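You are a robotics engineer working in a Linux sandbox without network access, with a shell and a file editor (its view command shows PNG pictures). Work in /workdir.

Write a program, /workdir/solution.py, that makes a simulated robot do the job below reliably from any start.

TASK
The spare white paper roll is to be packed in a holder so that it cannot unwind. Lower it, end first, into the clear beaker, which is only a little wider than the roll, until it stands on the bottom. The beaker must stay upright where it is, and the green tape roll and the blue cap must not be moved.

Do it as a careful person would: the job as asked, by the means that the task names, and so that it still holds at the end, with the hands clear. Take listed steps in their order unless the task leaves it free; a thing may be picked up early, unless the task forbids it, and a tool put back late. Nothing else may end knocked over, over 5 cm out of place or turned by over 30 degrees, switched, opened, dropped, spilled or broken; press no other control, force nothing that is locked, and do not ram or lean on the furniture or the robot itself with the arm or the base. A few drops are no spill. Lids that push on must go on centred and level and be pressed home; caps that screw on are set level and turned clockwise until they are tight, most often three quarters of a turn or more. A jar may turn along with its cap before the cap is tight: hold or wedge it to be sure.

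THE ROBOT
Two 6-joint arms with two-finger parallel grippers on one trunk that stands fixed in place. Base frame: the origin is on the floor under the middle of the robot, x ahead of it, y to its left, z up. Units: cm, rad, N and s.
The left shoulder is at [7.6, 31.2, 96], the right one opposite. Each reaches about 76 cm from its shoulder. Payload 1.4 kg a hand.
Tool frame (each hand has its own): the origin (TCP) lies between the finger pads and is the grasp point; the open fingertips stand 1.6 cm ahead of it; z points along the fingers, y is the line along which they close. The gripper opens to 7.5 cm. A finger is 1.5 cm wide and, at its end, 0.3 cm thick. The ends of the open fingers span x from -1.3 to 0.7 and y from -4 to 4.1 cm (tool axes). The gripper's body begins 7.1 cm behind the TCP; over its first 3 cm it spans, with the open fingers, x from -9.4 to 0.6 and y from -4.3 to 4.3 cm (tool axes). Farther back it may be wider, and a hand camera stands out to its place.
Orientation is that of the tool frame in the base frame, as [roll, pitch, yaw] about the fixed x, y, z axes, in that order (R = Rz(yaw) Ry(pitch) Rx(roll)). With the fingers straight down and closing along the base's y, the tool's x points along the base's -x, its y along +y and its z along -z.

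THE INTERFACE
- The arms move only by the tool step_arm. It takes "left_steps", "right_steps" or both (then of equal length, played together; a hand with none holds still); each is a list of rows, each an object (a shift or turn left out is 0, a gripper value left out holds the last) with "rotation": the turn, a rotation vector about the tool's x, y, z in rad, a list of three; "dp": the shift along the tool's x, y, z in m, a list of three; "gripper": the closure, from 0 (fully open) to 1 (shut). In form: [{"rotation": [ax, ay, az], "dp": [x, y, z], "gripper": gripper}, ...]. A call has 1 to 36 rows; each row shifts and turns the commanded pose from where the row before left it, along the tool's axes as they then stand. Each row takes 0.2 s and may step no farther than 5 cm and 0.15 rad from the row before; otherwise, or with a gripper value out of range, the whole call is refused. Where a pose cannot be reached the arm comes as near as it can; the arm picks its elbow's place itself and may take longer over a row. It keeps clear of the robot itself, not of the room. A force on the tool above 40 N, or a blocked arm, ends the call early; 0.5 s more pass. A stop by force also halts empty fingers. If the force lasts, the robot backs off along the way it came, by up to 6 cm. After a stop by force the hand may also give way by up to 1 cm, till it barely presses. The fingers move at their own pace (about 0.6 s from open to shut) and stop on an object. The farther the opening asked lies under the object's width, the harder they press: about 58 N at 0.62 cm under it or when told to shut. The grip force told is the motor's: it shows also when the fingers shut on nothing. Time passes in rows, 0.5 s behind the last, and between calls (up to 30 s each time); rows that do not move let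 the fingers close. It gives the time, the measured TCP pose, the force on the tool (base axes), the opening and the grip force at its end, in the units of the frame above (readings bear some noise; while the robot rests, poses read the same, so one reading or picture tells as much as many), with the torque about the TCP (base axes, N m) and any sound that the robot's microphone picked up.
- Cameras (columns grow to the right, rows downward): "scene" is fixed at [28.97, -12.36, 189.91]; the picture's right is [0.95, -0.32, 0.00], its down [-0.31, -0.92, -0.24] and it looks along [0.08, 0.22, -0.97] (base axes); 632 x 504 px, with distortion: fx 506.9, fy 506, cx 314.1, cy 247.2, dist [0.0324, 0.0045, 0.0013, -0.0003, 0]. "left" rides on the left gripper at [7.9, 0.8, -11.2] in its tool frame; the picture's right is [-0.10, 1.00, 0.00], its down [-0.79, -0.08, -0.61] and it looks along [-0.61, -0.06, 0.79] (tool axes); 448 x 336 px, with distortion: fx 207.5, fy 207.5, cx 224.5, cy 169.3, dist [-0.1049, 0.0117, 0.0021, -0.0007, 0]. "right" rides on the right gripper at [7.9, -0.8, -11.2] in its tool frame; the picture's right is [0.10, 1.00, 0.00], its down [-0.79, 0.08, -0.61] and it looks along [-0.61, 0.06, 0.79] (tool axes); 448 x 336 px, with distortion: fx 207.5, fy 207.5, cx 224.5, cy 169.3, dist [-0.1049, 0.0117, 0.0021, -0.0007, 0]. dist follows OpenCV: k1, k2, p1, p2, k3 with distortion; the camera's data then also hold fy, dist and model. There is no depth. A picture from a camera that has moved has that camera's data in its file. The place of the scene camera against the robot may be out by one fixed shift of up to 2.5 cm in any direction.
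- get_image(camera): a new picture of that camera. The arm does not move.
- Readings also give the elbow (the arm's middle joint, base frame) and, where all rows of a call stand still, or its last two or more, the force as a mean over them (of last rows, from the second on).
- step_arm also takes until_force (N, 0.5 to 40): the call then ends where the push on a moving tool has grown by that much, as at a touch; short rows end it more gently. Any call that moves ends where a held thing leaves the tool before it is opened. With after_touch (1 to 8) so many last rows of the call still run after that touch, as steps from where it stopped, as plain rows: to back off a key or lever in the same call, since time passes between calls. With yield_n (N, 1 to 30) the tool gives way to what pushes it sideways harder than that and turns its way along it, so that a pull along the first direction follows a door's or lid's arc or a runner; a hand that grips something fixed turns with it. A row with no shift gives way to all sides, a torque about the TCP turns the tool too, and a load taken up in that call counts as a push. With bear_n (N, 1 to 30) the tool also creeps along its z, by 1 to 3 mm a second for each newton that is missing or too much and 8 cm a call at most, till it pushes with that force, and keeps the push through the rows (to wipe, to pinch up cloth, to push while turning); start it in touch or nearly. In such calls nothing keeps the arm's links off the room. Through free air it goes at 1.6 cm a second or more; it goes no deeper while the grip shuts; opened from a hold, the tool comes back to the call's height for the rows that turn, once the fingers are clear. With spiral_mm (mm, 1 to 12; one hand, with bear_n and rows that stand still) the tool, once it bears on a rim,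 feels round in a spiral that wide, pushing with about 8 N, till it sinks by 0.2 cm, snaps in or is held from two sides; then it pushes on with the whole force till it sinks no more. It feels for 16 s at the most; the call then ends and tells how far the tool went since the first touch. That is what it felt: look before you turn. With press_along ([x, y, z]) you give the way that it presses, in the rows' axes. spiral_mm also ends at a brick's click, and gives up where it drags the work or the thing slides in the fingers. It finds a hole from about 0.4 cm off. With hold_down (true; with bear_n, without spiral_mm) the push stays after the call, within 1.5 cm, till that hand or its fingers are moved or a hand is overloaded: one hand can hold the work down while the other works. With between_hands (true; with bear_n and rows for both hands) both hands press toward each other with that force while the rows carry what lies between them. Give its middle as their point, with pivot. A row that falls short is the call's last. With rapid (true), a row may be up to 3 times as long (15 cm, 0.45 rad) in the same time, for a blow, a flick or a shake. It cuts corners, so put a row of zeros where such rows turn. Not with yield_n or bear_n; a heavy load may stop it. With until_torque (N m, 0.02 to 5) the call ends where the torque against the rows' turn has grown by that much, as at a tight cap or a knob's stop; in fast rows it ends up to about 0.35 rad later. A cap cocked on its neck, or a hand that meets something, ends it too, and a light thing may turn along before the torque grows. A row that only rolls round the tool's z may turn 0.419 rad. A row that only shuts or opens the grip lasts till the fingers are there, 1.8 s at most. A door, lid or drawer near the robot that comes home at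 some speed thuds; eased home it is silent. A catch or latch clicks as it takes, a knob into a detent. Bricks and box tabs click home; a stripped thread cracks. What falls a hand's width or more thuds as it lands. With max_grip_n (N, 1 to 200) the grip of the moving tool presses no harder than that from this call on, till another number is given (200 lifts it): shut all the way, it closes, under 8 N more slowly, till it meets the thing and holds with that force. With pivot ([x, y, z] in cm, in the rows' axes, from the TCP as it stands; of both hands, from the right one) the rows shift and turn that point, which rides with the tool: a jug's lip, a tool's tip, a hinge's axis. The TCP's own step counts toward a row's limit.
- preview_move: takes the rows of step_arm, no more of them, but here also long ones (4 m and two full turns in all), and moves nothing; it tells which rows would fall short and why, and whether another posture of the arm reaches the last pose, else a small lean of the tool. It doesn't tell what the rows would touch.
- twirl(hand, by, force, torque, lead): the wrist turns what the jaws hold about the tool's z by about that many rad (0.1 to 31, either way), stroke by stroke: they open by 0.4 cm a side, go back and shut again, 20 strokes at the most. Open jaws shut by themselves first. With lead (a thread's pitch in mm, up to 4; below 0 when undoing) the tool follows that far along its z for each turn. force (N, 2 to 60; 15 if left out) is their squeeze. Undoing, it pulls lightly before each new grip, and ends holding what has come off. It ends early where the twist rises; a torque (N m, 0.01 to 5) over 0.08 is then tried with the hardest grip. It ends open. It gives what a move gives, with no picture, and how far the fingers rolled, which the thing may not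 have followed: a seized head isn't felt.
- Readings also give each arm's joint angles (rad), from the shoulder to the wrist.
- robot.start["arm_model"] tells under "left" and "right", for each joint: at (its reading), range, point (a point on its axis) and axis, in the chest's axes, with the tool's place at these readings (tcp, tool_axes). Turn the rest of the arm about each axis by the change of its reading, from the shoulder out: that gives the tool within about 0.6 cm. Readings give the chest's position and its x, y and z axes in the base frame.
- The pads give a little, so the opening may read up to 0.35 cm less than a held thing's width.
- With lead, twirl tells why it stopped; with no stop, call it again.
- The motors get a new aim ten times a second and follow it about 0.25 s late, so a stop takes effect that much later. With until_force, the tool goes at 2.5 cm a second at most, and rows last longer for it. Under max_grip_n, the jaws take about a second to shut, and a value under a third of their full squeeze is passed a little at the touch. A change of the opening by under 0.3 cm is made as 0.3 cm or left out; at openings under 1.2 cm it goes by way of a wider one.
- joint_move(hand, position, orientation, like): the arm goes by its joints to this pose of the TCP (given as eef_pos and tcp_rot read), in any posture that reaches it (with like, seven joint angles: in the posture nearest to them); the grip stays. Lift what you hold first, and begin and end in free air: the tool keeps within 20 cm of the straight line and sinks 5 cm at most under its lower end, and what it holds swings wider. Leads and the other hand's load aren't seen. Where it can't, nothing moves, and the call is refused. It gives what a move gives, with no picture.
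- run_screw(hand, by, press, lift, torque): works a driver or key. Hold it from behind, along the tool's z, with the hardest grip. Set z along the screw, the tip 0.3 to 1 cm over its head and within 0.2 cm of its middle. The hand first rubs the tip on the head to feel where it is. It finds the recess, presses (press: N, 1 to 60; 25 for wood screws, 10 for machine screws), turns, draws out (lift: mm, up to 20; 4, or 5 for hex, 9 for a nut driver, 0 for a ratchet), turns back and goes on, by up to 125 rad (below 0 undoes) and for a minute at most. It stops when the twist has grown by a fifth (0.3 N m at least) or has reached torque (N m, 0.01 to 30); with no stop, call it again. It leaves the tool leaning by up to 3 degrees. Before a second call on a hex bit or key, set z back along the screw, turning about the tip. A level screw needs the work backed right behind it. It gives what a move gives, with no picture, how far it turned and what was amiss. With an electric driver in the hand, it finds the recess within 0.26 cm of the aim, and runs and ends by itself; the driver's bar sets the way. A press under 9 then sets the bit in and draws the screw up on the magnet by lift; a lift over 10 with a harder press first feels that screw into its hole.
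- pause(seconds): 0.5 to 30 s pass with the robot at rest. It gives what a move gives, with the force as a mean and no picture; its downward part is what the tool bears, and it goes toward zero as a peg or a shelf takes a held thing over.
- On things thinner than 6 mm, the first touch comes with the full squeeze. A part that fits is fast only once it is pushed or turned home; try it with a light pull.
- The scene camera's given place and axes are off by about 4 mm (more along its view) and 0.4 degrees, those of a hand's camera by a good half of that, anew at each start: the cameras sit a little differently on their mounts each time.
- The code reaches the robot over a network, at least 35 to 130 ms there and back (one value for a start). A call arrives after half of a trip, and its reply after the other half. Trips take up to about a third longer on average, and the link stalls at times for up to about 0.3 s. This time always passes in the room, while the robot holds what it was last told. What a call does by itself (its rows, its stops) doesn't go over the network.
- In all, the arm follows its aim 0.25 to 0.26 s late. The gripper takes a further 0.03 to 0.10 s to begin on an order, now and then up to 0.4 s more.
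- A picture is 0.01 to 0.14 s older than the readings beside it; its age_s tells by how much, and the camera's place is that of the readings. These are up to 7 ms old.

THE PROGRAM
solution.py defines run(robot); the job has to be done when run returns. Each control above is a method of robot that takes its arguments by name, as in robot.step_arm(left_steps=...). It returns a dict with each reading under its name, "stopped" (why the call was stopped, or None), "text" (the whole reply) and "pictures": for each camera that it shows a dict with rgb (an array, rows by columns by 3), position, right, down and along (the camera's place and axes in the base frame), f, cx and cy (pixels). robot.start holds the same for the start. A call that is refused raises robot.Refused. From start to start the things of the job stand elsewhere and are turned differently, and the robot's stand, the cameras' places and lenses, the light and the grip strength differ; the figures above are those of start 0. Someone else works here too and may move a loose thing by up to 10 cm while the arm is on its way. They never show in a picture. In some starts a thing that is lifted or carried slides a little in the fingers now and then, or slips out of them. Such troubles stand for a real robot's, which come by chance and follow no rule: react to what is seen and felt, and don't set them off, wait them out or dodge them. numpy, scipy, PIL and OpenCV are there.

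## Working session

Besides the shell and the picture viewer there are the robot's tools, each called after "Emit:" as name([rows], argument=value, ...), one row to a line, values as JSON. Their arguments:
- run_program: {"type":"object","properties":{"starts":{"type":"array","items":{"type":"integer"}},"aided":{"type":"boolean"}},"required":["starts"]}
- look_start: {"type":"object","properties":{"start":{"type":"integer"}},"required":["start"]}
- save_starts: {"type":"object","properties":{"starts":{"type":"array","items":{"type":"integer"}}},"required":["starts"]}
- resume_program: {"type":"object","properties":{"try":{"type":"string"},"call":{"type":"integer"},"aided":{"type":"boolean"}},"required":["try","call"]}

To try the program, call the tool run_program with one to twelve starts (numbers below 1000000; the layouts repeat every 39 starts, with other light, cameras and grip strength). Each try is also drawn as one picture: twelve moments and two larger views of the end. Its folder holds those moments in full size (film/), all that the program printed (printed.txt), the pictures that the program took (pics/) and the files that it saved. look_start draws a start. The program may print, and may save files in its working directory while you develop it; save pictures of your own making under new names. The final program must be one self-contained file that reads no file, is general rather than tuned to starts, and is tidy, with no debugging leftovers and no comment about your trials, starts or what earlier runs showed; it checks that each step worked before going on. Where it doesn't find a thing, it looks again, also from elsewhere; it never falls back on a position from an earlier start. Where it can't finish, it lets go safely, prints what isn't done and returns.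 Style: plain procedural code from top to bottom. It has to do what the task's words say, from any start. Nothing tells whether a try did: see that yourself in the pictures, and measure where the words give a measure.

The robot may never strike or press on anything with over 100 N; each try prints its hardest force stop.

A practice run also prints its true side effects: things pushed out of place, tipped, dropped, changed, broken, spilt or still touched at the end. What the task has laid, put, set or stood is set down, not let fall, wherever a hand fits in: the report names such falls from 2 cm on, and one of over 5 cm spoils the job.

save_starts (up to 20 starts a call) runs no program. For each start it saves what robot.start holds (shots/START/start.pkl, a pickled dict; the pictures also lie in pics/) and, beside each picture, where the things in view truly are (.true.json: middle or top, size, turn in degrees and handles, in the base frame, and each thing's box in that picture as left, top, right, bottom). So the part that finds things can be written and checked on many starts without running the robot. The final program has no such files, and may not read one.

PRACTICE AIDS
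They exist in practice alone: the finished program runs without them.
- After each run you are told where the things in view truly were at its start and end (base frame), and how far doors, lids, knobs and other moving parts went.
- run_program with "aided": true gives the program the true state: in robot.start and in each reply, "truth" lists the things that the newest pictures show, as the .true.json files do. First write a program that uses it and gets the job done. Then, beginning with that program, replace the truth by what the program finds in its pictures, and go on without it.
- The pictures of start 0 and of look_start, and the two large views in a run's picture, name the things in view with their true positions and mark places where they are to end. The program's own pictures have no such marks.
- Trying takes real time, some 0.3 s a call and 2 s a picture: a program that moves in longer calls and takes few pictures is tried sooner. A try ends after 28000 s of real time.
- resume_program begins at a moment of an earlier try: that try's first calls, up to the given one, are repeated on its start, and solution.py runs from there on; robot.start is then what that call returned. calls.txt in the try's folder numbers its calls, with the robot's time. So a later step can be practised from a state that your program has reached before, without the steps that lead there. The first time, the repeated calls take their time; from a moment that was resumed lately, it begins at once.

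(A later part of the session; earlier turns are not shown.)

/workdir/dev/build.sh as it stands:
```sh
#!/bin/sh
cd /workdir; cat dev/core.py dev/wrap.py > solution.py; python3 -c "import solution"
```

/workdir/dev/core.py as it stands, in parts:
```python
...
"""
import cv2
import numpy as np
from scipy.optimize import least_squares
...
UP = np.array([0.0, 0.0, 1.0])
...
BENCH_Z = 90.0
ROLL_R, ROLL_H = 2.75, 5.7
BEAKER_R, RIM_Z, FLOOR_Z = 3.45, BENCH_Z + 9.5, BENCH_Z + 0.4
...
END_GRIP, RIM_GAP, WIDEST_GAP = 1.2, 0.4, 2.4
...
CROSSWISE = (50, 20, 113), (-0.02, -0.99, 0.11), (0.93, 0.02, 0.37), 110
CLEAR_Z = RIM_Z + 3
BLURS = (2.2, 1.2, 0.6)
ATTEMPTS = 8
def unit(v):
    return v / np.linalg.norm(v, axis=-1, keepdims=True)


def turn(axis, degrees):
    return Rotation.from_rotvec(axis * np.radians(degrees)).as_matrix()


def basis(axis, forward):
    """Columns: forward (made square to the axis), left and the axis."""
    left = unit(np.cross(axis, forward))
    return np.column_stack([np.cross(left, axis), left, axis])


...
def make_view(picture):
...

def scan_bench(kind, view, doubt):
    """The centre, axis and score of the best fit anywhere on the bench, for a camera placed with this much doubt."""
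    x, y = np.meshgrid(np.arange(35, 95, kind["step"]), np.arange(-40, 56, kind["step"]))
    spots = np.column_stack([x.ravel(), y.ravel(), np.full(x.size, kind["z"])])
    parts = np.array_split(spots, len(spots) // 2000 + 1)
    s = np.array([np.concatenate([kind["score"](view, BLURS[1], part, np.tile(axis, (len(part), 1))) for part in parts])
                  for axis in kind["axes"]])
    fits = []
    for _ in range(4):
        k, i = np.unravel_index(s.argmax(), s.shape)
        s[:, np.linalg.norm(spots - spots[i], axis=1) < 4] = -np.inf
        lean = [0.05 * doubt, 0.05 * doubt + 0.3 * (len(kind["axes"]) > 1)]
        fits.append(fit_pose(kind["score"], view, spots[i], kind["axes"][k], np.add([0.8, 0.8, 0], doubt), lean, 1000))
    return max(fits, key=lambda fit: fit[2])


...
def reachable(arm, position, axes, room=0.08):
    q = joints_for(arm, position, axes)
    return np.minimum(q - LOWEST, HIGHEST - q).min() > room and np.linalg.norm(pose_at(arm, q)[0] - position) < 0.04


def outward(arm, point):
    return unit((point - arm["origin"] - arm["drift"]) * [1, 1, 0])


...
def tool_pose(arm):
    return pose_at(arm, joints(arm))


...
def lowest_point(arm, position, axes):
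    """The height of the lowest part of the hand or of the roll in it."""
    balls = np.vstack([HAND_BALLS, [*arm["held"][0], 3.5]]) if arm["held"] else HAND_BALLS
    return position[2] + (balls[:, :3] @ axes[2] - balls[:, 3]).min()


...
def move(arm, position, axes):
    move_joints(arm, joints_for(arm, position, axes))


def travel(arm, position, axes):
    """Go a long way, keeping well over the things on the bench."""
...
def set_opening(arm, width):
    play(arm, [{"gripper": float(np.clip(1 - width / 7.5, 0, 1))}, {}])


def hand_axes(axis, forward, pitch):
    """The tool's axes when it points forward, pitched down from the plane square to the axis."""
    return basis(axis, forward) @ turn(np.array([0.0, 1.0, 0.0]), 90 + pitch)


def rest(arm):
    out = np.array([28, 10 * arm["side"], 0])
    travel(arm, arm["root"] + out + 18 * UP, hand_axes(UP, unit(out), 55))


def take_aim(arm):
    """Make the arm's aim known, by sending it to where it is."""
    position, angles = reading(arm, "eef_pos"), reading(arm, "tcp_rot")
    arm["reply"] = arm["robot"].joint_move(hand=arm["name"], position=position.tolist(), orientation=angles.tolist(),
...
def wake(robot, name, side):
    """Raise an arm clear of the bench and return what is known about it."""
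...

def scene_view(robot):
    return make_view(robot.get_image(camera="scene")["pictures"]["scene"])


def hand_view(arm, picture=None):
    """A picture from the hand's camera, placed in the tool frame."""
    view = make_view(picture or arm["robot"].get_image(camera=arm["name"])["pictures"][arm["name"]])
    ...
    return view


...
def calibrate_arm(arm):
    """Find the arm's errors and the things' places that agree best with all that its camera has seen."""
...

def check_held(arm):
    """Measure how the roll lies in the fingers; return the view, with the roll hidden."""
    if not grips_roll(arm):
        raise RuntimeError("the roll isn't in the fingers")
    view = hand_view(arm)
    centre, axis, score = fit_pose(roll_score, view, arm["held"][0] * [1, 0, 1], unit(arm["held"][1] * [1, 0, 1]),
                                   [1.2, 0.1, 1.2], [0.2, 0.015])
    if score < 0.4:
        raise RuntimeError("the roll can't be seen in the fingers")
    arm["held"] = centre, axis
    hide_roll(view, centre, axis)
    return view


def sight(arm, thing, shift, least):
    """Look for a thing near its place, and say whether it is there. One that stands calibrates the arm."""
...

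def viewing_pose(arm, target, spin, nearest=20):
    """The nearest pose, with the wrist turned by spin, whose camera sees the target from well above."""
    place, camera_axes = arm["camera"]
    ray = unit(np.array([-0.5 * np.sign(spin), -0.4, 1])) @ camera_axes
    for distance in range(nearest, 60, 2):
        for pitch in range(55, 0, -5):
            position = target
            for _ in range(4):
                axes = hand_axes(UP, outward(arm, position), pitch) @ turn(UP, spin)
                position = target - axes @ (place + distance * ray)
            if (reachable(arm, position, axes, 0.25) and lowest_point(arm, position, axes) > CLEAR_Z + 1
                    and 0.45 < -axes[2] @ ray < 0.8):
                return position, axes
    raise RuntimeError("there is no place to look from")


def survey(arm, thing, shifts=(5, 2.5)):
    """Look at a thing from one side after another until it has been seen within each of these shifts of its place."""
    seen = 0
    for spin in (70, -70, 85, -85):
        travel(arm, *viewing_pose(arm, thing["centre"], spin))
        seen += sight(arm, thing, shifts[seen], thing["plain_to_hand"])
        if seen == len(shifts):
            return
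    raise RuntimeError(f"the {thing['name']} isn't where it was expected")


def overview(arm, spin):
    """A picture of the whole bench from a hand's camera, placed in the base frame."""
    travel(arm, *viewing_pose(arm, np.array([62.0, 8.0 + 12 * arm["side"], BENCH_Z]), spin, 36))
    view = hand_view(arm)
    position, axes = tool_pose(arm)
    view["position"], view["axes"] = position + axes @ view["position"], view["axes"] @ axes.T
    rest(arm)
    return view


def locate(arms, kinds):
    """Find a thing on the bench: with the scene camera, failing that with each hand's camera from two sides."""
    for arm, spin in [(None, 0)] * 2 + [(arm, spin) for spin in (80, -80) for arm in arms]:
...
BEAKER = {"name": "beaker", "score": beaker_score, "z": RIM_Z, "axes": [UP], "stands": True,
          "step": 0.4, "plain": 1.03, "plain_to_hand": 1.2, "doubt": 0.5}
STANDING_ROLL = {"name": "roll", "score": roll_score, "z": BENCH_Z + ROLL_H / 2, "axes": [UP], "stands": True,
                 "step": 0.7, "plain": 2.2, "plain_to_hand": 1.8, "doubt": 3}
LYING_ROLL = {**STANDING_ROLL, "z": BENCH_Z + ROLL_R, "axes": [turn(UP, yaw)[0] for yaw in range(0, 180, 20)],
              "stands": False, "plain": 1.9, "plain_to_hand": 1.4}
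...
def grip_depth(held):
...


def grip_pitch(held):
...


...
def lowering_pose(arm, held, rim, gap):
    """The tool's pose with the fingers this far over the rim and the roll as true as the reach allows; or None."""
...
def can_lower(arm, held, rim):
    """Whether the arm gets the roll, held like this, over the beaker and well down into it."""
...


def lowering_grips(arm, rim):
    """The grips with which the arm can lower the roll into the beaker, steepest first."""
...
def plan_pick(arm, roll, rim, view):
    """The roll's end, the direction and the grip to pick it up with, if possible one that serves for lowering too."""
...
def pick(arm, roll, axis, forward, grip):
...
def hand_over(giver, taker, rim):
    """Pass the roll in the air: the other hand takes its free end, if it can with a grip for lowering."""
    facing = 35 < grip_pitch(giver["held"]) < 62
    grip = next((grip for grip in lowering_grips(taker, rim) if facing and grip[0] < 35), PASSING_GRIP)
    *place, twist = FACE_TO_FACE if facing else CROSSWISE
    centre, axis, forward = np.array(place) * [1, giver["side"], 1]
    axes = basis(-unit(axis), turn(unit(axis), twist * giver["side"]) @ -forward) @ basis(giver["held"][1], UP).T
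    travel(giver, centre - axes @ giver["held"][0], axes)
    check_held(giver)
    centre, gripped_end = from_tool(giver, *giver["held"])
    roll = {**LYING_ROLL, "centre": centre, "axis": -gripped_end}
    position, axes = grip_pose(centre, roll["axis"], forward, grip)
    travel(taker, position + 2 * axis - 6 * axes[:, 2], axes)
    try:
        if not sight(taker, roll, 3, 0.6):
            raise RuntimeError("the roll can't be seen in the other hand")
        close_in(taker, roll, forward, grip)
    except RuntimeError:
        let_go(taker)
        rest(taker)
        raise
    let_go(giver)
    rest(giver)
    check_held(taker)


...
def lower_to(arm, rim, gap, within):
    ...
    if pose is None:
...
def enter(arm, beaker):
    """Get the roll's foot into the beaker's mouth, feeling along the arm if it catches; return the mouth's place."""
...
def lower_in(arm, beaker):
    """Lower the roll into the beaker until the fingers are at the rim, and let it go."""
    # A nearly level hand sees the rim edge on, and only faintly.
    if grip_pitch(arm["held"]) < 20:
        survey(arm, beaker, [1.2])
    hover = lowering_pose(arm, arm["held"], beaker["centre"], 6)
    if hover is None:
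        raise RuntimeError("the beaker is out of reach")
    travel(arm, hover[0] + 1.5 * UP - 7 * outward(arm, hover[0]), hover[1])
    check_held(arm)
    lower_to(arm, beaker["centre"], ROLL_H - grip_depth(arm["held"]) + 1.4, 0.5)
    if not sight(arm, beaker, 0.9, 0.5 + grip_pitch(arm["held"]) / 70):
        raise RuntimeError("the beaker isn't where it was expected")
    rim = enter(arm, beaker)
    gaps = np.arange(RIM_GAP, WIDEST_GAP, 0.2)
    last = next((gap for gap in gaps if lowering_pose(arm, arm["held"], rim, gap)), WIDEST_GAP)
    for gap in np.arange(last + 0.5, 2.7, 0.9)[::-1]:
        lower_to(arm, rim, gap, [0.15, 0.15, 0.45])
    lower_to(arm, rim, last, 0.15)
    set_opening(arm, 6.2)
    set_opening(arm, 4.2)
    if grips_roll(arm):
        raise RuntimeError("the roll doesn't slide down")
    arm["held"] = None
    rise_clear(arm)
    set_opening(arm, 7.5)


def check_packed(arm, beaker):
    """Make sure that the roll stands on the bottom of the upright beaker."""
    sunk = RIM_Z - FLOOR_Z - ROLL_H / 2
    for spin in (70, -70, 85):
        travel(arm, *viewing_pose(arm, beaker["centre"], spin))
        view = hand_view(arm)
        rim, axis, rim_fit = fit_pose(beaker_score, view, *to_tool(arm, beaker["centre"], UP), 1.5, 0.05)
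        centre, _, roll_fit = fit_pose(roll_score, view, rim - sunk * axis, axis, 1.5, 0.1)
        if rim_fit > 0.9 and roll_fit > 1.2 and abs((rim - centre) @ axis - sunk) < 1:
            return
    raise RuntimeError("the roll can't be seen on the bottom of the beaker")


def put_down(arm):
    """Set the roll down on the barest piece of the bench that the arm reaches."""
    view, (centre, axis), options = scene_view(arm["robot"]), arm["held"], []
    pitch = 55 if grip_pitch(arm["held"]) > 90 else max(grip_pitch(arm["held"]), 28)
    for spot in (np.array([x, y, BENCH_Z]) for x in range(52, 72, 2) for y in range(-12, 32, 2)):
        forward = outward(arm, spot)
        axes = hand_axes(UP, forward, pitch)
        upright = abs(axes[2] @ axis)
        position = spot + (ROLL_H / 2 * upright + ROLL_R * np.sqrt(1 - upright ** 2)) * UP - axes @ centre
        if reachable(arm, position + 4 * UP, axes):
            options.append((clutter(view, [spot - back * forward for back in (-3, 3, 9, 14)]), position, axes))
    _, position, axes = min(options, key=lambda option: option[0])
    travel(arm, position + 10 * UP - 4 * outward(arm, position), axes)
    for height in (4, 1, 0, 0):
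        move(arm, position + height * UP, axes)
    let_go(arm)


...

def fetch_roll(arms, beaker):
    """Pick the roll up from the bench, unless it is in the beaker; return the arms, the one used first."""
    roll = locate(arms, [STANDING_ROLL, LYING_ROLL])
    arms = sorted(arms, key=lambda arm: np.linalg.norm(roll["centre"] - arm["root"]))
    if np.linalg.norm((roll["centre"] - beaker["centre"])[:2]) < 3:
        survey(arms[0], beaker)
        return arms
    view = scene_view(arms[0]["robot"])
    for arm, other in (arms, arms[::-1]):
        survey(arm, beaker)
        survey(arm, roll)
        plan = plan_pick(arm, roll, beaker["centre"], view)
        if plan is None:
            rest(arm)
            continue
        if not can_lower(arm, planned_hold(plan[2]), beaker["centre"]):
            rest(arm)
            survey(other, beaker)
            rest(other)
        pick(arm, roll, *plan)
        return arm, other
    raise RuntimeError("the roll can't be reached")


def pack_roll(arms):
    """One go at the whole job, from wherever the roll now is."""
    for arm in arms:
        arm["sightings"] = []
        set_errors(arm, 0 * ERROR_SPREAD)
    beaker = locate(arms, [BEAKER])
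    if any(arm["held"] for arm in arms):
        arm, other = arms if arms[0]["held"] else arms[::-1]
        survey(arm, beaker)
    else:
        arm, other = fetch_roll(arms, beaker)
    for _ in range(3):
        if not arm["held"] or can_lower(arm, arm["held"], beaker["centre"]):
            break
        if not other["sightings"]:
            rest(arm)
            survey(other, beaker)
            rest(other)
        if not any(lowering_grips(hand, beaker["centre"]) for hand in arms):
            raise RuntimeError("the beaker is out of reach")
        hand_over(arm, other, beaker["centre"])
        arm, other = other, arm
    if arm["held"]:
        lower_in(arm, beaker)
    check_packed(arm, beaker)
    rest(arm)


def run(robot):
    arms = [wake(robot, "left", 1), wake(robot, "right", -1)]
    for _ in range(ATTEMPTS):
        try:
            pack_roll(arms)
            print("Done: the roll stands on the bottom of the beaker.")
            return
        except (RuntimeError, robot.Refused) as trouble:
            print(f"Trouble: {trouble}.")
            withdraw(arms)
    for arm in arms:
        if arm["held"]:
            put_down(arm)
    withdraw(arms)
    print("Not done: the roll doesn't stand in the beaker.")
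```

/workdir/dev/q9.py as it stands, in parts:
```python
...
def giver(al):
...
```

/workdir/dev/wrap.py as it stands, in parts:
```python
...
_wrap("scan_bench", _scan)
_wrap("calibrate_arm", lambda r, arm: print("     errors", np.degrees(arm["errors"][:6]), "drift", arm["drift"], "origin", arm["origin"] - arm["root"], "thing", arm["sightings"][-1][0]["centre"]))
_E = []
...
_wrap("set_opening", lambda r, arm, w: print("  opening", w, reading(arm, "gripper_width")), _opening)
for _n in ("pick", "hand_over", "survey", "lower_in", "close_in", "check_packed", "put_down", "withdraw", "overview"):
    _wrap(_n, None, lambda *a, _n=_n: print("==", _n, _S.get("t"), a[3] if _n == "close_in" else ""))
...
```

```bash
cd /workdir; cp dev/core.py dev/core_v5.py; python3 - <<'E'
import re
s=open('dev/core.py').read()
def rep(a,b):
    global s
    assert s.count(a)==1,(s.count(a),a)
    s=s.replace(a,b)
def repfun(name,new):
    global s
    m=re.search(r'^def '+name+r'\(.*?(?=^\S)',s,re.S|re.M) if False else None
    i=s.index('def '+name+'('); j=s.index('\n\n\n',i)
    s=s[:i]+new.strip('\n')+s[j:] if new else s[:i]+s[j+3:]
rep('''def scan_bench(kind, view, doubt):
    """The centre, axis and score of the best fit anywhere on the bench, for a camera placed with this much doubt."""
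    x, y = np.meshgrid(np.arange(35, 95, kind["step"]), np.arange(-40, 56, kind["step"]))
''','''def scan_bench(kind, view, patch, doubt):
    """The centre, axis and score of the best fit in a patch of the bench, for a camera placed with this much doubt."""
    x, y = np.meshgrid(*(np.arange(low, high, kind["step"]) for low, high in patch))
''')
rep('''CLEAR_Z = RIM_Z + 3
''','''# The bench's extent in x and y, as a whole and in patches that a hand's camera takes in.
BENCH = (35, 95), (-40, 56)
PATCHES = [((x, x + 24), (y, y + 24)) for y in (-2, 20, -24) for x in (44, 64)]
CLEAR_Z = RIM_Z + 3
''')
repfun('rest','''
def rest(arm):
    """Keep the arm back, out of the other one's way and of the scene camera's view."""
    out = np.array([28, 10 * arm["side"], 0])
    position = arm["root"] + out + 18 * UP
    if np.linalg.norm(tool_pose(arm)[0] - position) > 4:
        travel(arm, position, hand_axes(UP, unit(out), 55))
''')
repfun('scene_view','''
def scene_view(arms):
    for arm in arms:
        rest(arm)
    return make_view(arms[0]["robot"].get_image(camera="scene")["pictures"]["scene"])
''')
repfun('viewing_pose','''
def go_and_view(arm, target, spin, nearest=20):
    """Bring the camera, with the wrist turned by spin, to where it sees the target from well above, if it can."""
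    place, camera_axes = arm["camera"]
    ray = unit(np.array([-0.5 * np.sign(spin), -0.4, 1])) @ camera_axes
    for distance in range(nearest, 60, 2):
        for pitch in range(55, 0, -5):
            position = target
            for _ in range(4):
                axes = hand_axes(UP, outward(arm, position), pitch) @ turn(UP, spin)
                position = target - axes @ (place + distance * ray)
            if (reachable(arm, position, axes, 0.25) and lowest_point(arm, position, axes) > CLEAR_Z + 1
                    and 0.45 < -axes[2] @ ray < 0.8):
                rest(arm["other"])
                travel(arm, position, axes)
                return True
    return False
''')
repfun('survey','''
def survey(arm, thing, shifts=(5, 2.5)):
    """Look at a thing from one side after another; say whether it was seen within each of these shifts of its place."""
    seen, before = 0, list(arm["sightings"])
    for spin in (70, -70, 85, -85):
        if go_and_view(arm, thing["centre"], spin) and sight(arm, thing, shifts[seen], thing["plain_to_hand"]):
            seen += 1
        if seen == len(shifts):
            return True
    arm["sightings"] = before
    calibrate_arm(arm)
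    return False


def take_bearings(arm, beaker):
    """Calibrate an arm on the beaker, unless that has been done."""
    if beaker and not arm["sightings"]:
        survey(arm, beaker)


def nearer_first(arms, place):
    return sorted(arms, key=lambda arm: np.linalg.norm(place[:2] - arm["root"][:2]))
''')
repfun('overview','''
def bench_views(arms):
    """Pictures to search, each with its patch of the bench: the scene camera's first, then the hands' own."""
    for _ in range(2):
        yield scene_view(arms), BENCH
    for spin, patch in product((80, -80), PATCHES):
        middle = np.append(np.mean(patch, axis=1), BENCH_Z + 5)
        arm = nearer_first(arms, middle)[0]
        if go_and_view(arm, middle, spin, 30):
            view, (position, axes) = hand_view(arm), tool_pose(arm)
            view["position"], view["axes"] = position + axes @ view["position"], view["axes"] @ axes.T
            yield view, patch
''')
repfun('locate','''
def locate(arms, kinds, beaker=None):
    """Find a thing on the bench and make sure of it by a close look with the nearer hand."""
    for view, patch in bench_views(arms):
        by_hand = patch != BENCH
        for kind in kinds:
            centre, axis, score = scan_bench(kind, view, patch, 2 if by_hand else 0.01)
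            if score < (kind["plain_to_hand"] + 0.3 if by_hand else kind["plain"]):
                continue
            centre[2] = kind["z"]
            thing = {**kind, "found": centre, "centre": centre, "doubt": 3 if by_hand else kind["doubt"],
                     "axis": UP if kind["stands"] else unit(axis * [1, 1, 0])}
            arm = nearer_first(arms, centre)[0]
            take_bearings(arm, beaker)
            if survey(arm, thing):
                return thing
    raise RuntimeError(f"the {kinds[0]['name']} can't be found")
''')
rep('"plain": 1.03, "plain_to_hand": 1.2,','"plain": 1.0, "plain_to_hand": 1.4,')
rep('import cv2\n','from itertools import product\n\nimport cv2\n')
repfun('enter','''
def descend(arm, rim):
    """Go down in short steps until the fingers are at the rim, or as near to it as the arm reaches."""
    gaps = np.arange(RIM_GAP, WIDEST_GAP, 0.2)
    last = next((gap for gap in gaps if lowering_pose(arm, arm["held"], rim, gap)), WIDEST_GAP)
    for gap in np.arange(last + 0.5, ROLL_H - grip_depth(arm["held"]) + 1, 0.7)[::-1]:
        lower_to(arm, rim, gap, [0.15, 0.15, 0.45])
    lower_to(arm, rim, last, 0.15)


def insert(arm, rim):
    """Get the roll into the beaker; where it catches, lift it and try a little farther out or nearer."""
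    sag, above = arm["sag"], tool_pose(arm)
    for shift in (0, 0.35, -0.35):
        try:
            return descend(arm, rim + shift * outward(arm, rim))
        except RuntimeError as trouble:
            print(f"Trouble at the beaker: {trouble}.")
            arm["sag"] = sag
            move(arm, *above)
    raise RuntimeError("the roll doesn't go into the beaker")
''')
rep('''    if grip_pitch(arm["held"]) < 20:
        survey(arm, beaker, [1.2])
''','''    if grip_pitch(arm["held"]) < 20 and not survey(arm, beaker, [1.2]):
        raise RuntimeError("the beaker isn't where it was expected")
''')
i=s.index('    rim = enter(arm, beaker)'); j=s.index('    set_opening(arm, 6.2)')
s=s[:i]+'    insert(arm, beaker["centre"])\n'+s[j:]
rep('''        travel(arm, *viewing_pose(arm, beaker["centre"], spin))
        view = hand_view(arm)
''','''        go_and_view(arm, beaker["centre"], spin)
        view = hand_view(arm)
''')
rep('scene_view(arm["robot"]), arm["held"], []','scene_view([arm, arm["other"]]), arm["held"], []')
repfun('fetch_roll','''
def fetch_roll(arms, beaker):
    """Pick the roll up from the bench, unless it is in the beaker; return the arm that was used."""
    view = scene_view(arms)
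    roll = locate(arms, [STANDING_ROLL, LYING_ROLL], beaker)
    near, far = nearer_first(arms, roll["found"])
    if np.linalg.norm((roll["centre"] - beaker["centre"])[:2]) < 3:
        return near
    for arm in (near, far):
        take_bearings(arm, beaker)
        plan = (arm is near or survey(arm, roll)) and plan_pick(arm, roll, beaker["centre"], view)
        if plan:
            pick(arm, roll, *plan)
            return arm
    raise RuntimeError("the roll can't be reached")
''')
repfun('pack_roll','''
def pack_roll(arms):
    """One go at the whole job, from wherever the roll now is."""
    for arm in arms:
        arm["sightings"] = []
        calibrate_arm(arm)
    beaker = locate(arms, [BEAKER])
    arm = next((arm for arm in arms if arm["held"]), None) or fetch_roll(arms, beaker)
    take_bearings(arm, beaker)
    for _ in range(3):
        if not arm["held"] or can_lower(arm, arm["held"], beaker["centre"]):
            break
        take_bearings(arm["other"], beaker)
        if not any(lowering_grips(hand, beaker["centre"]) for hand in arms):
            raise RuntimeError("the beaker is out of reach")
        hand_over(arm, arm["other"], beaker["centre"])
        arm = arm["other"]
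    if arm["held"]:
        lower_in(arm, beaker)
    check_packed(arm, beaker)
    rest(arm)
''')
rep('''    axes = basis(-unit(axis), turn(unit(axis), twist * giver["side"]) @ -forward) @ basis(giver["held"][1], UP).T
''','''    axes = basis(-unit(axis), turn(unit(axis), twist * giver["side"]) @ -forward) @ basis(giver["held"][1], UP).T
    rest(taker)
''')
rep('''    hover = lowering_pose(arm, arm["held"], beaker["centre"], 6)
''','''    rest(arm["other"])
    hover = lowering_pose(arm, arm["held"], beaker["centre"], 6)
''')
rep('''    arms = [wake(robot, "left", 1), wake(robot, "right", -1)]
''','''    arms = [wake(robot, "left", 1), wake(robot, "right", -1)]
    arms[0]["other"], arms[1]["other"] = arms[::-1]
''')
open('dev/core.py','w').write(s)
w=open('dev/wrap.py').read()
w=w.replace('"withdraw", "overview"):','"withdraw", "locate", "descend"):').replace('''"thing", arm["sightings"][-1][0]["centre"]))''','''"thing", arm["sightings"] and arm["sightings"][-1][0]["centre"]))''')
open('dev/wrap.py','w').write(w)
E
cat > dev/inj1.py <<'E'

_insert = insert
def insert(arm, rim):
    sign = 1 if int(rim[0] * 100) % 2 else -1
    print("!! inject", sign)
    return _insert(arm, rim + sign * 0.72 * outward(arm, rim))
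_scan0 = scan_bench
def scan_bench(kind, view, patch, doubt):
    if doubt < 1: return np.zeros(3), UP, 0
    return _scan0(kind, view, patch, doubt)
E
cat dev/core.py dev/wrap.py dev/inj1.py > solution.py; python3 -c "import solution"; sed -n '/^def wake/,/^def scene_view/p' dev/core.py
```

```text
def wake(robot, name, side):
    """Raise an arm clear of the bench and return what is known about it."""
    arm = {"robot": robot, "name": name, "side": side, "root": np.array([6.0, 30.0 * side, 96.0]),
           "reply": robot.start, "sightings": [], "slack": 0.0, "held": None}
    set_errors(arm, 0 * ERROR_SPREAD)
    position, axes = tool_pose(arm)
    view = make_view(robot.start["pictures"][name])
    arm["camera"] = axes.T @ (view["position"] - position), view["axes"] @ axes
    rise = max(100.5 - position[2], 0)
    count = int(rise / 2.5) + 1
    play(arm, [{"dp": (axes.T @ UP * rise / count / 100).tolist(), "gripper": 0}] * count)
    take_aim(arm)
    move(arm, position * [1, 1, 0] + 113 * UP, hand_axes(UP, outward(arm, position), 60))
    rest(arm)
    calibrate_camera(arm)
    return arm


# ---------------------------------------------------------------- looking

def scene_view(arms):
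```

```bash
cd /workdir; python3 - <<'E'
s=open('dev/core.py').read()
a='''            move(arm, *above)
'''
assert s.count(a)==1
s=s.replace(a,a+"            check_held(arm)\n")
open('dev/core.py','w').write(s)
E
cat dev/core.py dev/wrap.py dev/inj1.py > solution.py; python3 -c "import solution"
```

```text
(no output)
```

Emit:
run_program(starts=[64,65,66,68,69,70], aided=true)

```text
start 64: the program ran to its end; ended at 613 s after 201 calls; force stops 0; side effects: none; picture: runs/028_start64/film.png
truly, at the start (base frame, cm): paper roll middle [71.4, 19.6, 92.8], turned 44.0 degrees; lab beaker middle [54.6, -3.4, 94.7], turned 121.0 degrees; insulating tape middle [74.4, 33.4, 90.9], turned -73.0 degrees; cap middle [58.0, 29.6, 91.3], turned -90.0 degrees; blue crate middle [55.5, -48.5, 95.2], turned -90.0 degrees
truly, at the end (base frame, cm): paper roll middle [54.4, -3.4, 93.2], turned 16.0 degrees; lab beaker middle [54.2, -3.7, 94.7], turned 99.0 degrees; insulating tape middle [74.4, 33.4, 90.9], turned -73.0 degrees; cap middle [58.0, 29.6, 91.3], turned -90.0 degrees; blue crate middle [55.5, -48.5, 95.2], turned -90.0 degrees
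  plan (array([ 0.99, -0.16,  0.  ]), (38, 1.2, 0.2))
== close_in 322.7 (38, 1.2, 0.2)
Trouble: the left hand doesn't get to its place.
  plan (array([ 0.99, -0.16,  0.  ]), (38, 1.2, 0.2))
== close_in 526.7 (38, 1.2, 0.2)
!! inject -1
  RELEASE roll-rim [-0.4   0.13 -1.87] tilts 0 4 fall 4.7 meant [-0.62  0.41 -1.36] depth 1.06
Done: the roll stands on the bottom of the beaker.

start 65: the program ran to its end; ended at 433 s after 169 calls; force stops 0; side effects: none; picture: runs/028_start65/film.png
truly, at the start (base frame, cm): paper roll middle [63.4, 30.4, 92.8], turned -142.0 degrees; lab beaker middle [59.6, 8.6, 94.7], turned 84.0 degrees; insulating tape middle [80.9, 21.8, 90.9], turned -171.0 degrees; cap middle [74.3, 31.5, 91.3], turned -90.0 degrees; blue crate middle [60.5, -53.5, 95.2], turned -90.0 degrees
truly, at the end (base frame, cm): paper roll middle [59.9, 8.7, 93.2], turned -156.0 degrees; lab beaker middle [59.7, 8.6, 94.7], turned 84.0 degrees; insulating tape middle [80.9, 21.8, 90.9], turned -171.0 degrees; cap middle [74.3, 31.5, 91.3], turned -90.0 degrees; blue crate middle [60.5, -53.5, 95.2], turned -90.0 degrees
  plan (array([1.  , 0.02, 0.  ]), (42, 1.2, 0.2))
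== close_in 153.9 (42, 1.2, 0.2)
   !! stopped stopped in row 7 (left hand): the held thing left the tool; the commanded pose is now the measured one
   !! sound ['heard: thud']
Trouble: the left arm was stopped: stopped in row 7 (left hand): the held thing left the tool; the commanded pose is now the measured one.
  plan (array([ 1.  , -0.02,  0.  ]), (42, 1.2, 0.2))
== close_in 317.8 (42, 1.2, 0.2)
!! inject 1
Trouble at the beaker: the left hand doesn't get to its place.
Trouble at the beaker: the left hand doesn't get to its place.
  RELEASE roll-rim [ 0.28 -0.1  -2.37] tilts 1 0 fall 3.9 meant [ 0.4  -0.11 -2.06] depth 0.34
Done: the roll stands on the bottom of the beaker.

start 66: the program ran to its end; ended at 523 s after 202 calls; force stops 0; side effects: none; picture: runs/028_start66/film.png
truly, at the start (base frame, cm): paper roll middle [55.1, 11.8, 92.8], turned 44.0 degrees; lab beaker middle [61.5, 1.7, 94.7], turned -97.0 degrees; insulating tape middle [65.4, 13.7, 90.9], turned -68.0 degrees; cap middle [58.0, 24.5, 91.3], turned -90.0 degrees; blue crate middle [55.5, -48.5, 95.2], turned -90.0 degrees
truly, at the end (base frame, cm): paper roll middle [61.9, 1.5, 93.2], turned 150.0 degrees; lab beaker middle [61.8, 1.4, 94.7], turned -89.0 degrees; insulating tape middle [65.4, 13.7, 90.9], turned -68.0 degrees; cap middle [58.0, 24.5, 91.3], turned -90.0 degrees; blue crate middle [55.5, -48.5, 95.2], turned -90.0 degrees
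  plan (array([ 0.94, -0.34,  0.  ]), (50, 2.5, 0.2))
== close_in 118.7 (50, 2.5, 0.2)
== close_in 230.9 (32, 1.2, 0.2)
!! inject 1
Trouble at the beaker: the right hand doesn't get to its place.
Trouble at the beaker: the right hand doesn't get to its place.
Trouble at the beaker: the right hand doesn't get to its place.
Trouble: the roll doesn't go into the beaker.
!! inject -1
Trouble at the beaker: the right hand doesn't get to its place.
  RELEASE roll-rim [-0.29 -0.1  -1.67] tilts 179 0 fall 4.7 meant [-0.31 -0.17 -1.43] depth 1.12
Done: the roll stands on the bottom of the beaker.

start 68: the program ran to its end; ended at 358 s after 120 calls; force stops 0; side effects: none; picture: runs/028_start68/film.png
truly, at the start (base frame, cm): paper roll middle [58.6, 15.3, 92.8], turned 143.0 degrees; lab beaker middle [59.2, -6.4, 94.7], turned -27.0 degrees; insulating tape middle [70.4, 34.0, 90.9], turned -98.0 degrees; cap middle [55.0, 31.5, 91.3], turned -90.0 degrees; blue crate middle [60.5, -53.5, 95.2], turned -90.0 degrees
truly, at the end (base frame, cm): paper roll middle [59.1, -7.0, 93.2], turned 37.0 degrees; lab beaker middle [59.1, -6.9, 94.7], turned -42.0 degrees; insulating tape middle [70.4, 34.0, 90.9], turned -98.0 degrees; cap middle [55.0, 31.5, 91.3], turned -90.0 degrees; blue crate middle [60.5, -53.5, 95.2], turned -90.0 degrees
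  plan (array([ 0.96, -0.28,  0.  ]), (50, 2.5, 0.2))
== close_in 206.2 (50, 2.5, 0.2)
== close_in 254.8 (34, 1.2, 0.2)
!! inject -1
  RELEASE roll-rim [-0.38 -0.21 -1.57] tilts 179 5 fall 5.0 meant [-0.65 -0.42 -1.22] depth 1.22
Done: the roll stands on the bottom of the beaker.

start 69: the program ran to its end; ended at 481 s after 170 calls; force stops 0; side effects: none; picture: runs/028_start69/film.png
truly, at the start (base frame, cm): paper roll middle [65.8, 23.6, 92.8], turned -87.0 degrees; lab beaker middle [73.3, -3.1, 94.7], turned -15.0 degrees; insulating tape middle [73.9, 30.4, 90.9], turned -94.0 degrees; cap middle [64.4, 31.5, 91.3], turned -90.0 degrees; blue crate middle [55.5, -53.5, 95.2], turned -90.0 degrees
truly, at the end (base frame, cm): paper roll middle [73.7, -2.9, 93.2], turned -78.0 degrees; lab beaker middle [73.4, -3.0, 94.7], turned -16.0 degrees; insulating tape middle [73.9, 30.4, 90.9], turned -94.0 degrees; cap middle [64.4, 31.5, 91.3], turned -90.0 degrees; blue crate middle [55.5, -53.5, 95.2], turned -90.0 degrees
  plan (array([ 0.99, -0.1 ,  0.  ]), (50, 2.5, 0.2))
== close_in 266.8 (50, 2.5, 0.2)
== close_in 326.7 (12, 1.2, 0.2)
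!! inject 1
Trouble at the beaker: the right hand doesn't get to its place.
Trouble at the beaker: the right hand doesn't get to its place.
  RELEASE roll-rim [ 0.21  0.26 -1.67] tilts 180 0 fall 4.6 meant [ 0.3   0.23 -1.5 ] depth 0.83
Done: the roll stands on the bottom of the beaker.

start 70: the program ran to its end; ended at 1389 s after 386 calls; force stops 0; side effects: none; picture: runs/028_start70/film.png
truly, at the start (base frame, cm): paper roll middle [59.7, 6.1, 92.8], turned -144.0 degrees; lab beaker middle [49.7, -3.3, 94.7], turned 172.0 degrees; insulating tape middle [73.4, 11.7, 90.9], turned 83.0 degrees; cap middle [58.0, 24.2, 91.3], turned -90.0 degrees; blue crate middle [55.5, -48.5, 95.2], turned -90.0 degrees
truly, at the end (base frame, cm): paper roll middle [55.2, 9.4, 92.8], turned -139.0 degrees; lab beaker middle [49.7, -3.3, 94.7], turned 172.0 degrees; insulating tape middle [73.4, 11.7, 90.9], turned 83.0 degrees; cap middle [58.0, 24.2, 91.3], turned -90.0 degrees; blue crate middle [55.5, -48.5, 95.2], turned -90.0 degrees
  !! not seen beaker (5, 1.4) # 20
  !! not seen beaker (2.5, 1.4) # 22
  plan (array([ 0.91, -0.41,  0.  ]), (50, 2.5, 0.2))
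== close_in 360.7 (50, 2.5, 0.2)
   !! stopped stopped in row 7 (left hand): the held thing left the tool; the commanded pose is now the measured one
   !! sound ['heard: thud']
Trouble: the left arm was stopped: stopped in row 7 (left hand): the held thing left the tool; the commanded pose is now the measured one.
  !! not seen beaker (2.5, 1.4) # 44
  !! not seen beaker (5, 1.4) # 50
  !! not seen beaker (5, 1.4) # 51
  plan (array([ 0.92, -0.39,  0.  ]), (50, 2.5, 0.2))
== close_in 723.9 (50, 2.5, 0.2)
   !! stopped stopped in row 7 (left hand): the held thing left the tool; the commanded pose is now the measured one
Trouble: the left arm was stopped: stopped in row 7 (left hand): the held thing left the tool; the commanded pose is now the measured one.
  !! not seen beaker (2.5, 1.4) # 73
  !! not seen beaker (2.5, 1.4) # 74
  !! not seen beaker (2.5, 1.4) # 75
Trouble: the beaker can't be found.
  !! not seen beaker (5, 1.4) # 96
  !! not seen beaker (2.5, 1.4) # 98
  plan (array([ 0.92, -0.4 ,  0.  ]), (50, 2.5, 0.2))
== close_in 1346.3 (50, 2.5, 0.2)
   !! stopped stopped in row 7 (left hand): the held thing left the tool; the commanded pose is now the measured one
Trouble: the left arm was stopped: stopped in row 7 (left hand): the held thing left the tool; the commanded pose is now the measured one.
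Not done: the roll doesn't stand in the beaker.
```

```bash
cd /workdir; grep -E "scan|beak|Trouble|== " runs/028_start70/out.txt | cut -c1-170 | head -70; echo; sed -n '/== close_in/,/Trouble/p' runs/028_start64/out.txt | cut -c1-420 | head -12; grep -E "errors" runs/028_start64/out.txt | head -8
```

```text
== locate 25.2 
  scan#2 beaker_score [65.16  8.96 98.5 ] [ 0.01 -0.1   0.99] s=0.83 err [15.66 12.24 -1.  ]
  scan#3 beaker_score [ 88.23   9.78 100.43] [-0.02 -0.02  1.  ] s=0.96 err [38.73 13.06  0.93]
  scan#4 beaker_score [ 70.49  21.29 101.28] [0.01 0.   1.  ] s=1.09 err [20.99 24.56  1.78]
  scan#5 beaker_score [88.57 19.63 98.72] [0.08 0.13 0.99] s=0.97 err [39.07 22.9  -0.78]
  scan#6 beaker_score [ 60.51 -18.18 100.16] [0.06 0.02 1.  ] s=1.13 err [ 11.01 -14.9    0.66]
  scan#7 beaker_score [ 87.58 -18.16  97.99] [-0.03 -0.02  1.  ] s=1.21 err [ 38.07 -14.88  -1.51]
  scan#8 beaker_score [68.64 11.99 99.67] [-0.01  0.04  1.  ] s=0.96 err [19.14 15.26  0.17]
  scan#9 beaker_score [86.73 12.56 99.73] [-0.04  0.08  1.  ] s=1.56 err [37.23 15.84  0.23]
  scan#10 beaker_score [66.45 44.21 99.55] [ 0.03 -0.07  1.  ] s=0.63 err [16.95 47.48  0.05]
  scan#11 beaker_score [85.08 25.76 99.61] [0.09 0.06 0.99] s=0.95 err [35.58 29.03  0.11]
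  scan#12 beaker_score [49.93 -1.91 99.25] [-0.02  0.09  1.  ] s=1.42 err [ 0.43  1.37 -0.25]
  scan#13 beaker_score [87.62 -3.11 99.85] [0.08 0.13 0.99] s=2.10 err [38.12  0.16  0.35]
== survey 211.6 
  fit#14 right beak s=1.78 at [ 88.76  -2.78 104.74] moved [1.14 0.33 5.24] daxis [-0.2  -0.   -0.02] err [39.26  0.49  5.24]
  fit#15 right beak s=1.44 at [86.8  -3.45 99.46] moved [-1.32 -0.22 -0.04] daxis [ 0.01  0.   -0.  ] err [37.3  -0.18 -0.04]
== locate 255.8 
  scan#19 roll_score [59.95  5.97 93.3 ] [-0.02 -0.    1.  ] s=2.50 err [ 0.25 -0.13  0.47]
== survey 269.1 
  fit#20 left beak s=1.27 at [ 93.65   0.31 100.8 ] moved [6.57 3.68 1.3 ] daxis [-0.17 -0.09 -0.02] err [44.15  3.58  1.3 ]
  !! not seen beaker (5, 1.4) # 20
  fit#21 left beak s=1.93 at [ 88.51  -3.67 103.81] moved [ 1.43 -0.3   4.31] daxis [-0.2  -0.04 -0.02] err [39.01 -0.4   4.31]
  fit#22 left beak s=0.88 at [ 89.35  -3.66 100.88] moved [1.84 0.03 1.38] daxis [ 0.03  0.   -0.  ] err [39.85 -0.39  1.38]
  !! not seen beaker (2.5, 1.4) # 22
  fit#23 left beak s=1.55 at [89.   -3.77 99.6 ] moved [ 1.49 -0.08  0.1 ] daxis [-0.06  0.04 -0.  ] err [39.5 -0.5  0.1]
== survey 321.6 
== pick 349.3 
== close_in 360.7 (50, 2.5, 0.2)
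Trouble: the left arm was stopped: stopped in row 7 (left hand): the held thing left the tool; the commanded pose is now the measured one.
== withdraw 379.9 
== locate 399.2 
  scan#31 beaker_score [67.81  8.04 99.87] [ 0.06 -0.02  1.  ] s=0.78 err [18.31 11.32  0.37]
  scan#32 beaker_score [ 88.13   9.86 100.49] [-0.01 -0.03  1.  ] s=1.00 err [38.63 13.13  0.99]
  scan#33 beaker_score [ 70.05  21.51 101.6 ] [0.02 0.   1.  ] s=1.08 err [20.55 24.78  2.1 ]
  scan#34 beaker_score [88.06 20.1  99.  ] [0.08 0.12 0.99] s=0.98 err [38.56 23.37 -0.5 ]
  scan#35 beaker_score [ 61.19 -18.38  99.58] [0.07 0.02 1.  ] s=1.10 err [ 11.69 -15.11   0.08]
  scan#36 beaker_score [ 85.59 -17.8   99.2 ] [ 0.03 -0.02  1.  ] s=1.22 err [ 36.09 -14.52  -0.3 ]
  scan#37 beaker_score [68.15 14.55 98.85] [ 0.02 -0.07  1.  ] s=0.91 err [18.65 17.82 -0.65]
  scan#38 beaker_score [86.01 12.38 99.89] [-0.04  0.09  1.  ] s=1.64 err [36.51 15.65  0.39]
  scan#39 beaker_score [64.31 37.55 99.31] [0.03 0.03 1.  ] s=0.65 err [14.81 40.82 -0.19]
  scan#40 beaker_score [ 90.57  30.87 101.91] [-0.02  0.08  1.  ] s=1.07 err [41.07 34.15  2.41]
  scan#41 beaker_score [50.   -2.08 99.36] [-0.01  0.09  1.  ] s=1.46 err [ 0.5   1.19 -0.14]
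  scan#42 beaker_score [88.51 -2.06 99.12] [0.03 0.1  0.99] s=2.07 err [39.01  1.21 -0.38]
== survey 584.7 
  fit#43 right beak s=1.75 at [ 88.44  -2.64 104.86] moved [-0.07 -0.58  5.36] daxis [-0.18 -0.02 -0.02] err [38.94  0.63  5.36]
  fit#44 right beak s=1.36 at [87.98 -2.55 98.64] moved [-0.16  0.59 -0.86] daxis [ 0.01 -0.01 -0.  ] err [38.48  0.72 -0.86]
  !! not seen beaker (2.5, 1.4) # 44
  fit#45 right beak s=1.41 at [90.24 -3.37 98.96] moved [ 2.1  -0.23 -0.54] daxis [-0.08 -0.01 -0.  ] err [40.73 -0.1  -0.54]
== locate 639.7 
  scan#49 roll_score [59.32  7.37 93.22] [-0.01  0.    1.  ] s=2.55 err [ 0.32 -0.23  0.39]
== survey 653.1 
  fit#50 left beak s=1.36 at [ 92.66   0.95 101.73] moved [2.81 4.46 2.23] daxis [-0.22 -0.13 -0.03] err [43.15  4.23  2.23]
  !! not seen beaker (5, 1.4) # 50
  fit#51 left beak s=1.18 at [ 95.57  -1.3  100.09] moved [5.72 2.2  0.59] daxis [-0.21 -0.12 -0.03] err [46.06  1.97  0.59]
  !! not seen beaker (5, 1.4) # 51
  fit#52 left beak s=1.72 at [ 87.48  -3.03 104.22] moved [-2.37  0.47  4.72] daxis [-0.17  0.08 -0.02] err [37.98  0.24  4.72]
== survey 686.5 
== pick 713.6 
== close_in 723.9 (50, 2.5, 0.2)
Trouble: the left arm was stopped: stopped in row 7 (left hand): the held thing left the tool; the commanded pose is now the measured one.
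== withdraw 742.1 
== locate 761.3 
  scan#60 beaker_score [ 62.11  -4.94 100.48] [-0.05 -0.03  1.  ] s=0.85 err [12.61 -1.67  0.98]
  scan#61 beaker_score [ 87.98   9.97 100.59] [-0.01 -0.03  1.  ] s=1.01 err [38.48 13.25  1.09]
  scan#62 beaker_score [ 70.42  21.29 101.45] [0.02 0.01 1.  ] s=1.07 err [20.92 24.57  1.95]
  scan#63 beaker_score [88.61 19.67 98.82] [0.08 0.13 0.99] s=0.99 err [39.11 22.94 -0.68]
  scan#64 beaker_score [ 60.53 -18.09 100.22] [0.04 0.03 1.  ] s=1.13 err [ 11.03 -14.81   0.72]
  scan#65 beaker_score [ 86.23 -17.82  98.48] [ 0.02 -0.    1.  ] s=1.10 err [ 36.73 -14.54  -1.02]
  scan#66 beaker_score [68.11 11.22 99.71] [-0.03  0.01  1.  ] s=0.90 err [18.61 14.49  0.21]
  scan#67 beaker_score [86.63 12.41 99.83] [-0.04  0.08  1.  ] s=1.56 err [37.13 15.69  0.33]

== close_in 322.7 (38, 1.2, 0.2)
  settle [66.06 20.08 99.61] [0.28] first [ 0.08 -0.05 -0.27] last [ 0.08 -0.05 -0.27] F [ 7.4 -1.6  1.3] q3 1.03 pitch 38.0
  fit#25 left roll s=2.03 at [71.61 19.27 92.9 ] moved [0.16 0.06 0.05] daxis [-0.01 -0.   -0.  ] err [ 0.21 -0.33  0.07]
     errors [-0.01  0.06  0.05  1.84 -0.32  1.62] drift [ 0.53 -0.03  0.01] origin [-0.03 -0.21  0.  ] thing [71.48 19.24 92.85]
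  settle [68.43 19.74 97.77] [0.14] first [-0.07 -0.04  0.11] last [-0.07 -0.04  0.11] F [-8.1  2.3 -2.6] q3 0.92 pitch 38.0
  fit#26 left roll s=2.07 at [71.53 19.23 92.76] moved [ 0.05 -0.01 -0.09] daxis [-0.01 -0.   -0.  ] err [ 0.13 -0.37 -0.07]
     errors [-0.01 -0.01  0.05  1.93 -0.39  1.64] drift [ 0.55 -0.01 -0.  ] origin [-0.03 -0.21  0.  ] thing [71.48 19.23 92.85]
  settle [70.77 19.35 95.92] [0.29, 0.16, 0.38, 0.39, 0.19, 0.26] first [ 0.09 -0.09  0.26] last [-0.04 -0.07 -0.25] F [-8.2  1.9 -0.9] q3 0.69 pitch 38.0
  fit#27 left roll s=1.52 at [71.45 19.16 92.76] moved [-0.03 -0.07 -0.09] daxis [-0.  0. -0.] err [ 0.05 -0.44 -0.07]
     errors [-0.01 -0.11  0.04  2.07 -0.73  1.82] drift [ 0.58  0.07 -0.04] origin [-0.01 -0.21  0.  ] thing [71.45 19.19 92.85]
  settle [70.74 19.31 95.92] [0.46, 0.62, 0.35, 0.29, 0.13, 0.21] first [0.   0.12 0.44] last [-0.08  0.01 -0.2 ] F [ 7.8 -0.6  1. ] q3 0.69 pitch 38.0
  fit#28 left roll s=1.60 at [71.41 19.14 92.89] moved [-0.05 -0.05  0.04] daxis [-0.01 -0.   -0.  ] err [ 0.01 -0.46  0.06]
     errors [0. 0. 0. 0. 0. 0.] drift [-0.26  0.    0.11] origin [0. 0. 0.] thing []
     errors [0. 0. 0. 0. 0. 0.] drift [-0.26  0.    0.11] origin [0. 0. 0.] thing []
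     errors [-0.01 -0.1  -0.03 -2.43  0.5   0.99] drift [-1.31 -0.22  0.26] origin [ 0.04 -0.18  0.  ] thing [54.37 -3.33 99.5 ]
     errors [-0.01 -0.02 -0.02 -2.67 -0.35  1.33] drift [-1.39 -0.    0.36] origin [-0.01 -0.17  0.  ] thing [54.66 -3.37 99.5 ]
     errors [-0.01  0.01  0.03  2.18  0.51  1.73] drift [ 0.67 -0.28 -0.02] origin [-0.02 -0.16  0.  ] thing [54.71 -3.44 99.5 ]
     errors [-0.01  0.06  0.03  2.04  0.28  1.61] drift [ 0.62 -0.2  -0.01] origin [-0.01 -0.14  0.  ] thing [54.65 -3.52 99.5 ]
     errors [-0.01  0.02  0.03  2.01  0.12  1.52] drift [ 0.6  -0.15 -0.02] origin [-0.03 -0.25  0.  ] thing [71.4  19.41 92.85]
     errors [-0.01 -0.01  0.03  1.9  -0.13  1.45] drift [ 0.54 -0.08 -0.03] origin [-0.03 -0.21  0.  ] thing [71.45 19.21 92.85]
```

```bash
cd /workdir; grep -h "FAILED" runs/028_start64/out.txt | cut -c1-500; grep -h "settle" runs/023*/out.txt runs/028*/out.txt | python3 -c "
import sys,re,collections
c=collections.Counter();d=collections.defaultdict(list)
for l in sys.stdin:
    if 'FAILED' in l: continue
    m=re.search(r'\] \[([^\]]*)\] first',l); n=len(m.group(1).split(',')); q=float(re.search(r'q3 (\S+)',l).group(1))
    d[min(round(q*5)/5,1.4)].append(n)
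for k in sorted(d): print(k,sorted(collections.Counter(d[k]).items()))
"; python3 dev/show.py '028_start70:2,6,12,13,14,15' -f
```

```text
  FAILED settle [70.72 19.29 95.92] [[-0.02, 0.02, 0.13], [-0.0, 0.02, 0.17], [-0.0, 0.02, 0.17], [-0.0, 0.02, 0.17], [0.03, -0.12, -0.3], [-0.09, -0.1, -0.48]] F [ 8.6 -1.1  0.9] q [-0.17  0.98  0.71  0.52  0.01 -0.03] goal [-0.16  0.98  0.7   0.52  0.02 -0.04] aim [-0.17  0.98  0.69  0.52  0.02 -0.03] sag [ 0.01  5.93 -4.69 -7.91 -0.02 -1.27]
0.4 [(1, 1), (2, 1)]
0.6 [(1, 20), (2, 8), (3, 2), (4, 3), (6, 6)]
0.8 [(1, 31), (2, 8), (3, 4), (4, 3), (6, 4)]
1.0 [(1, 27), (2, 2), (5, 1), (6, 2)]
1.2 [(1, 15), (2, 2), (5, 1)]
1.4 [(1, 46), (2, 5), (3, 3), (4, 1), (6, 5)]
```

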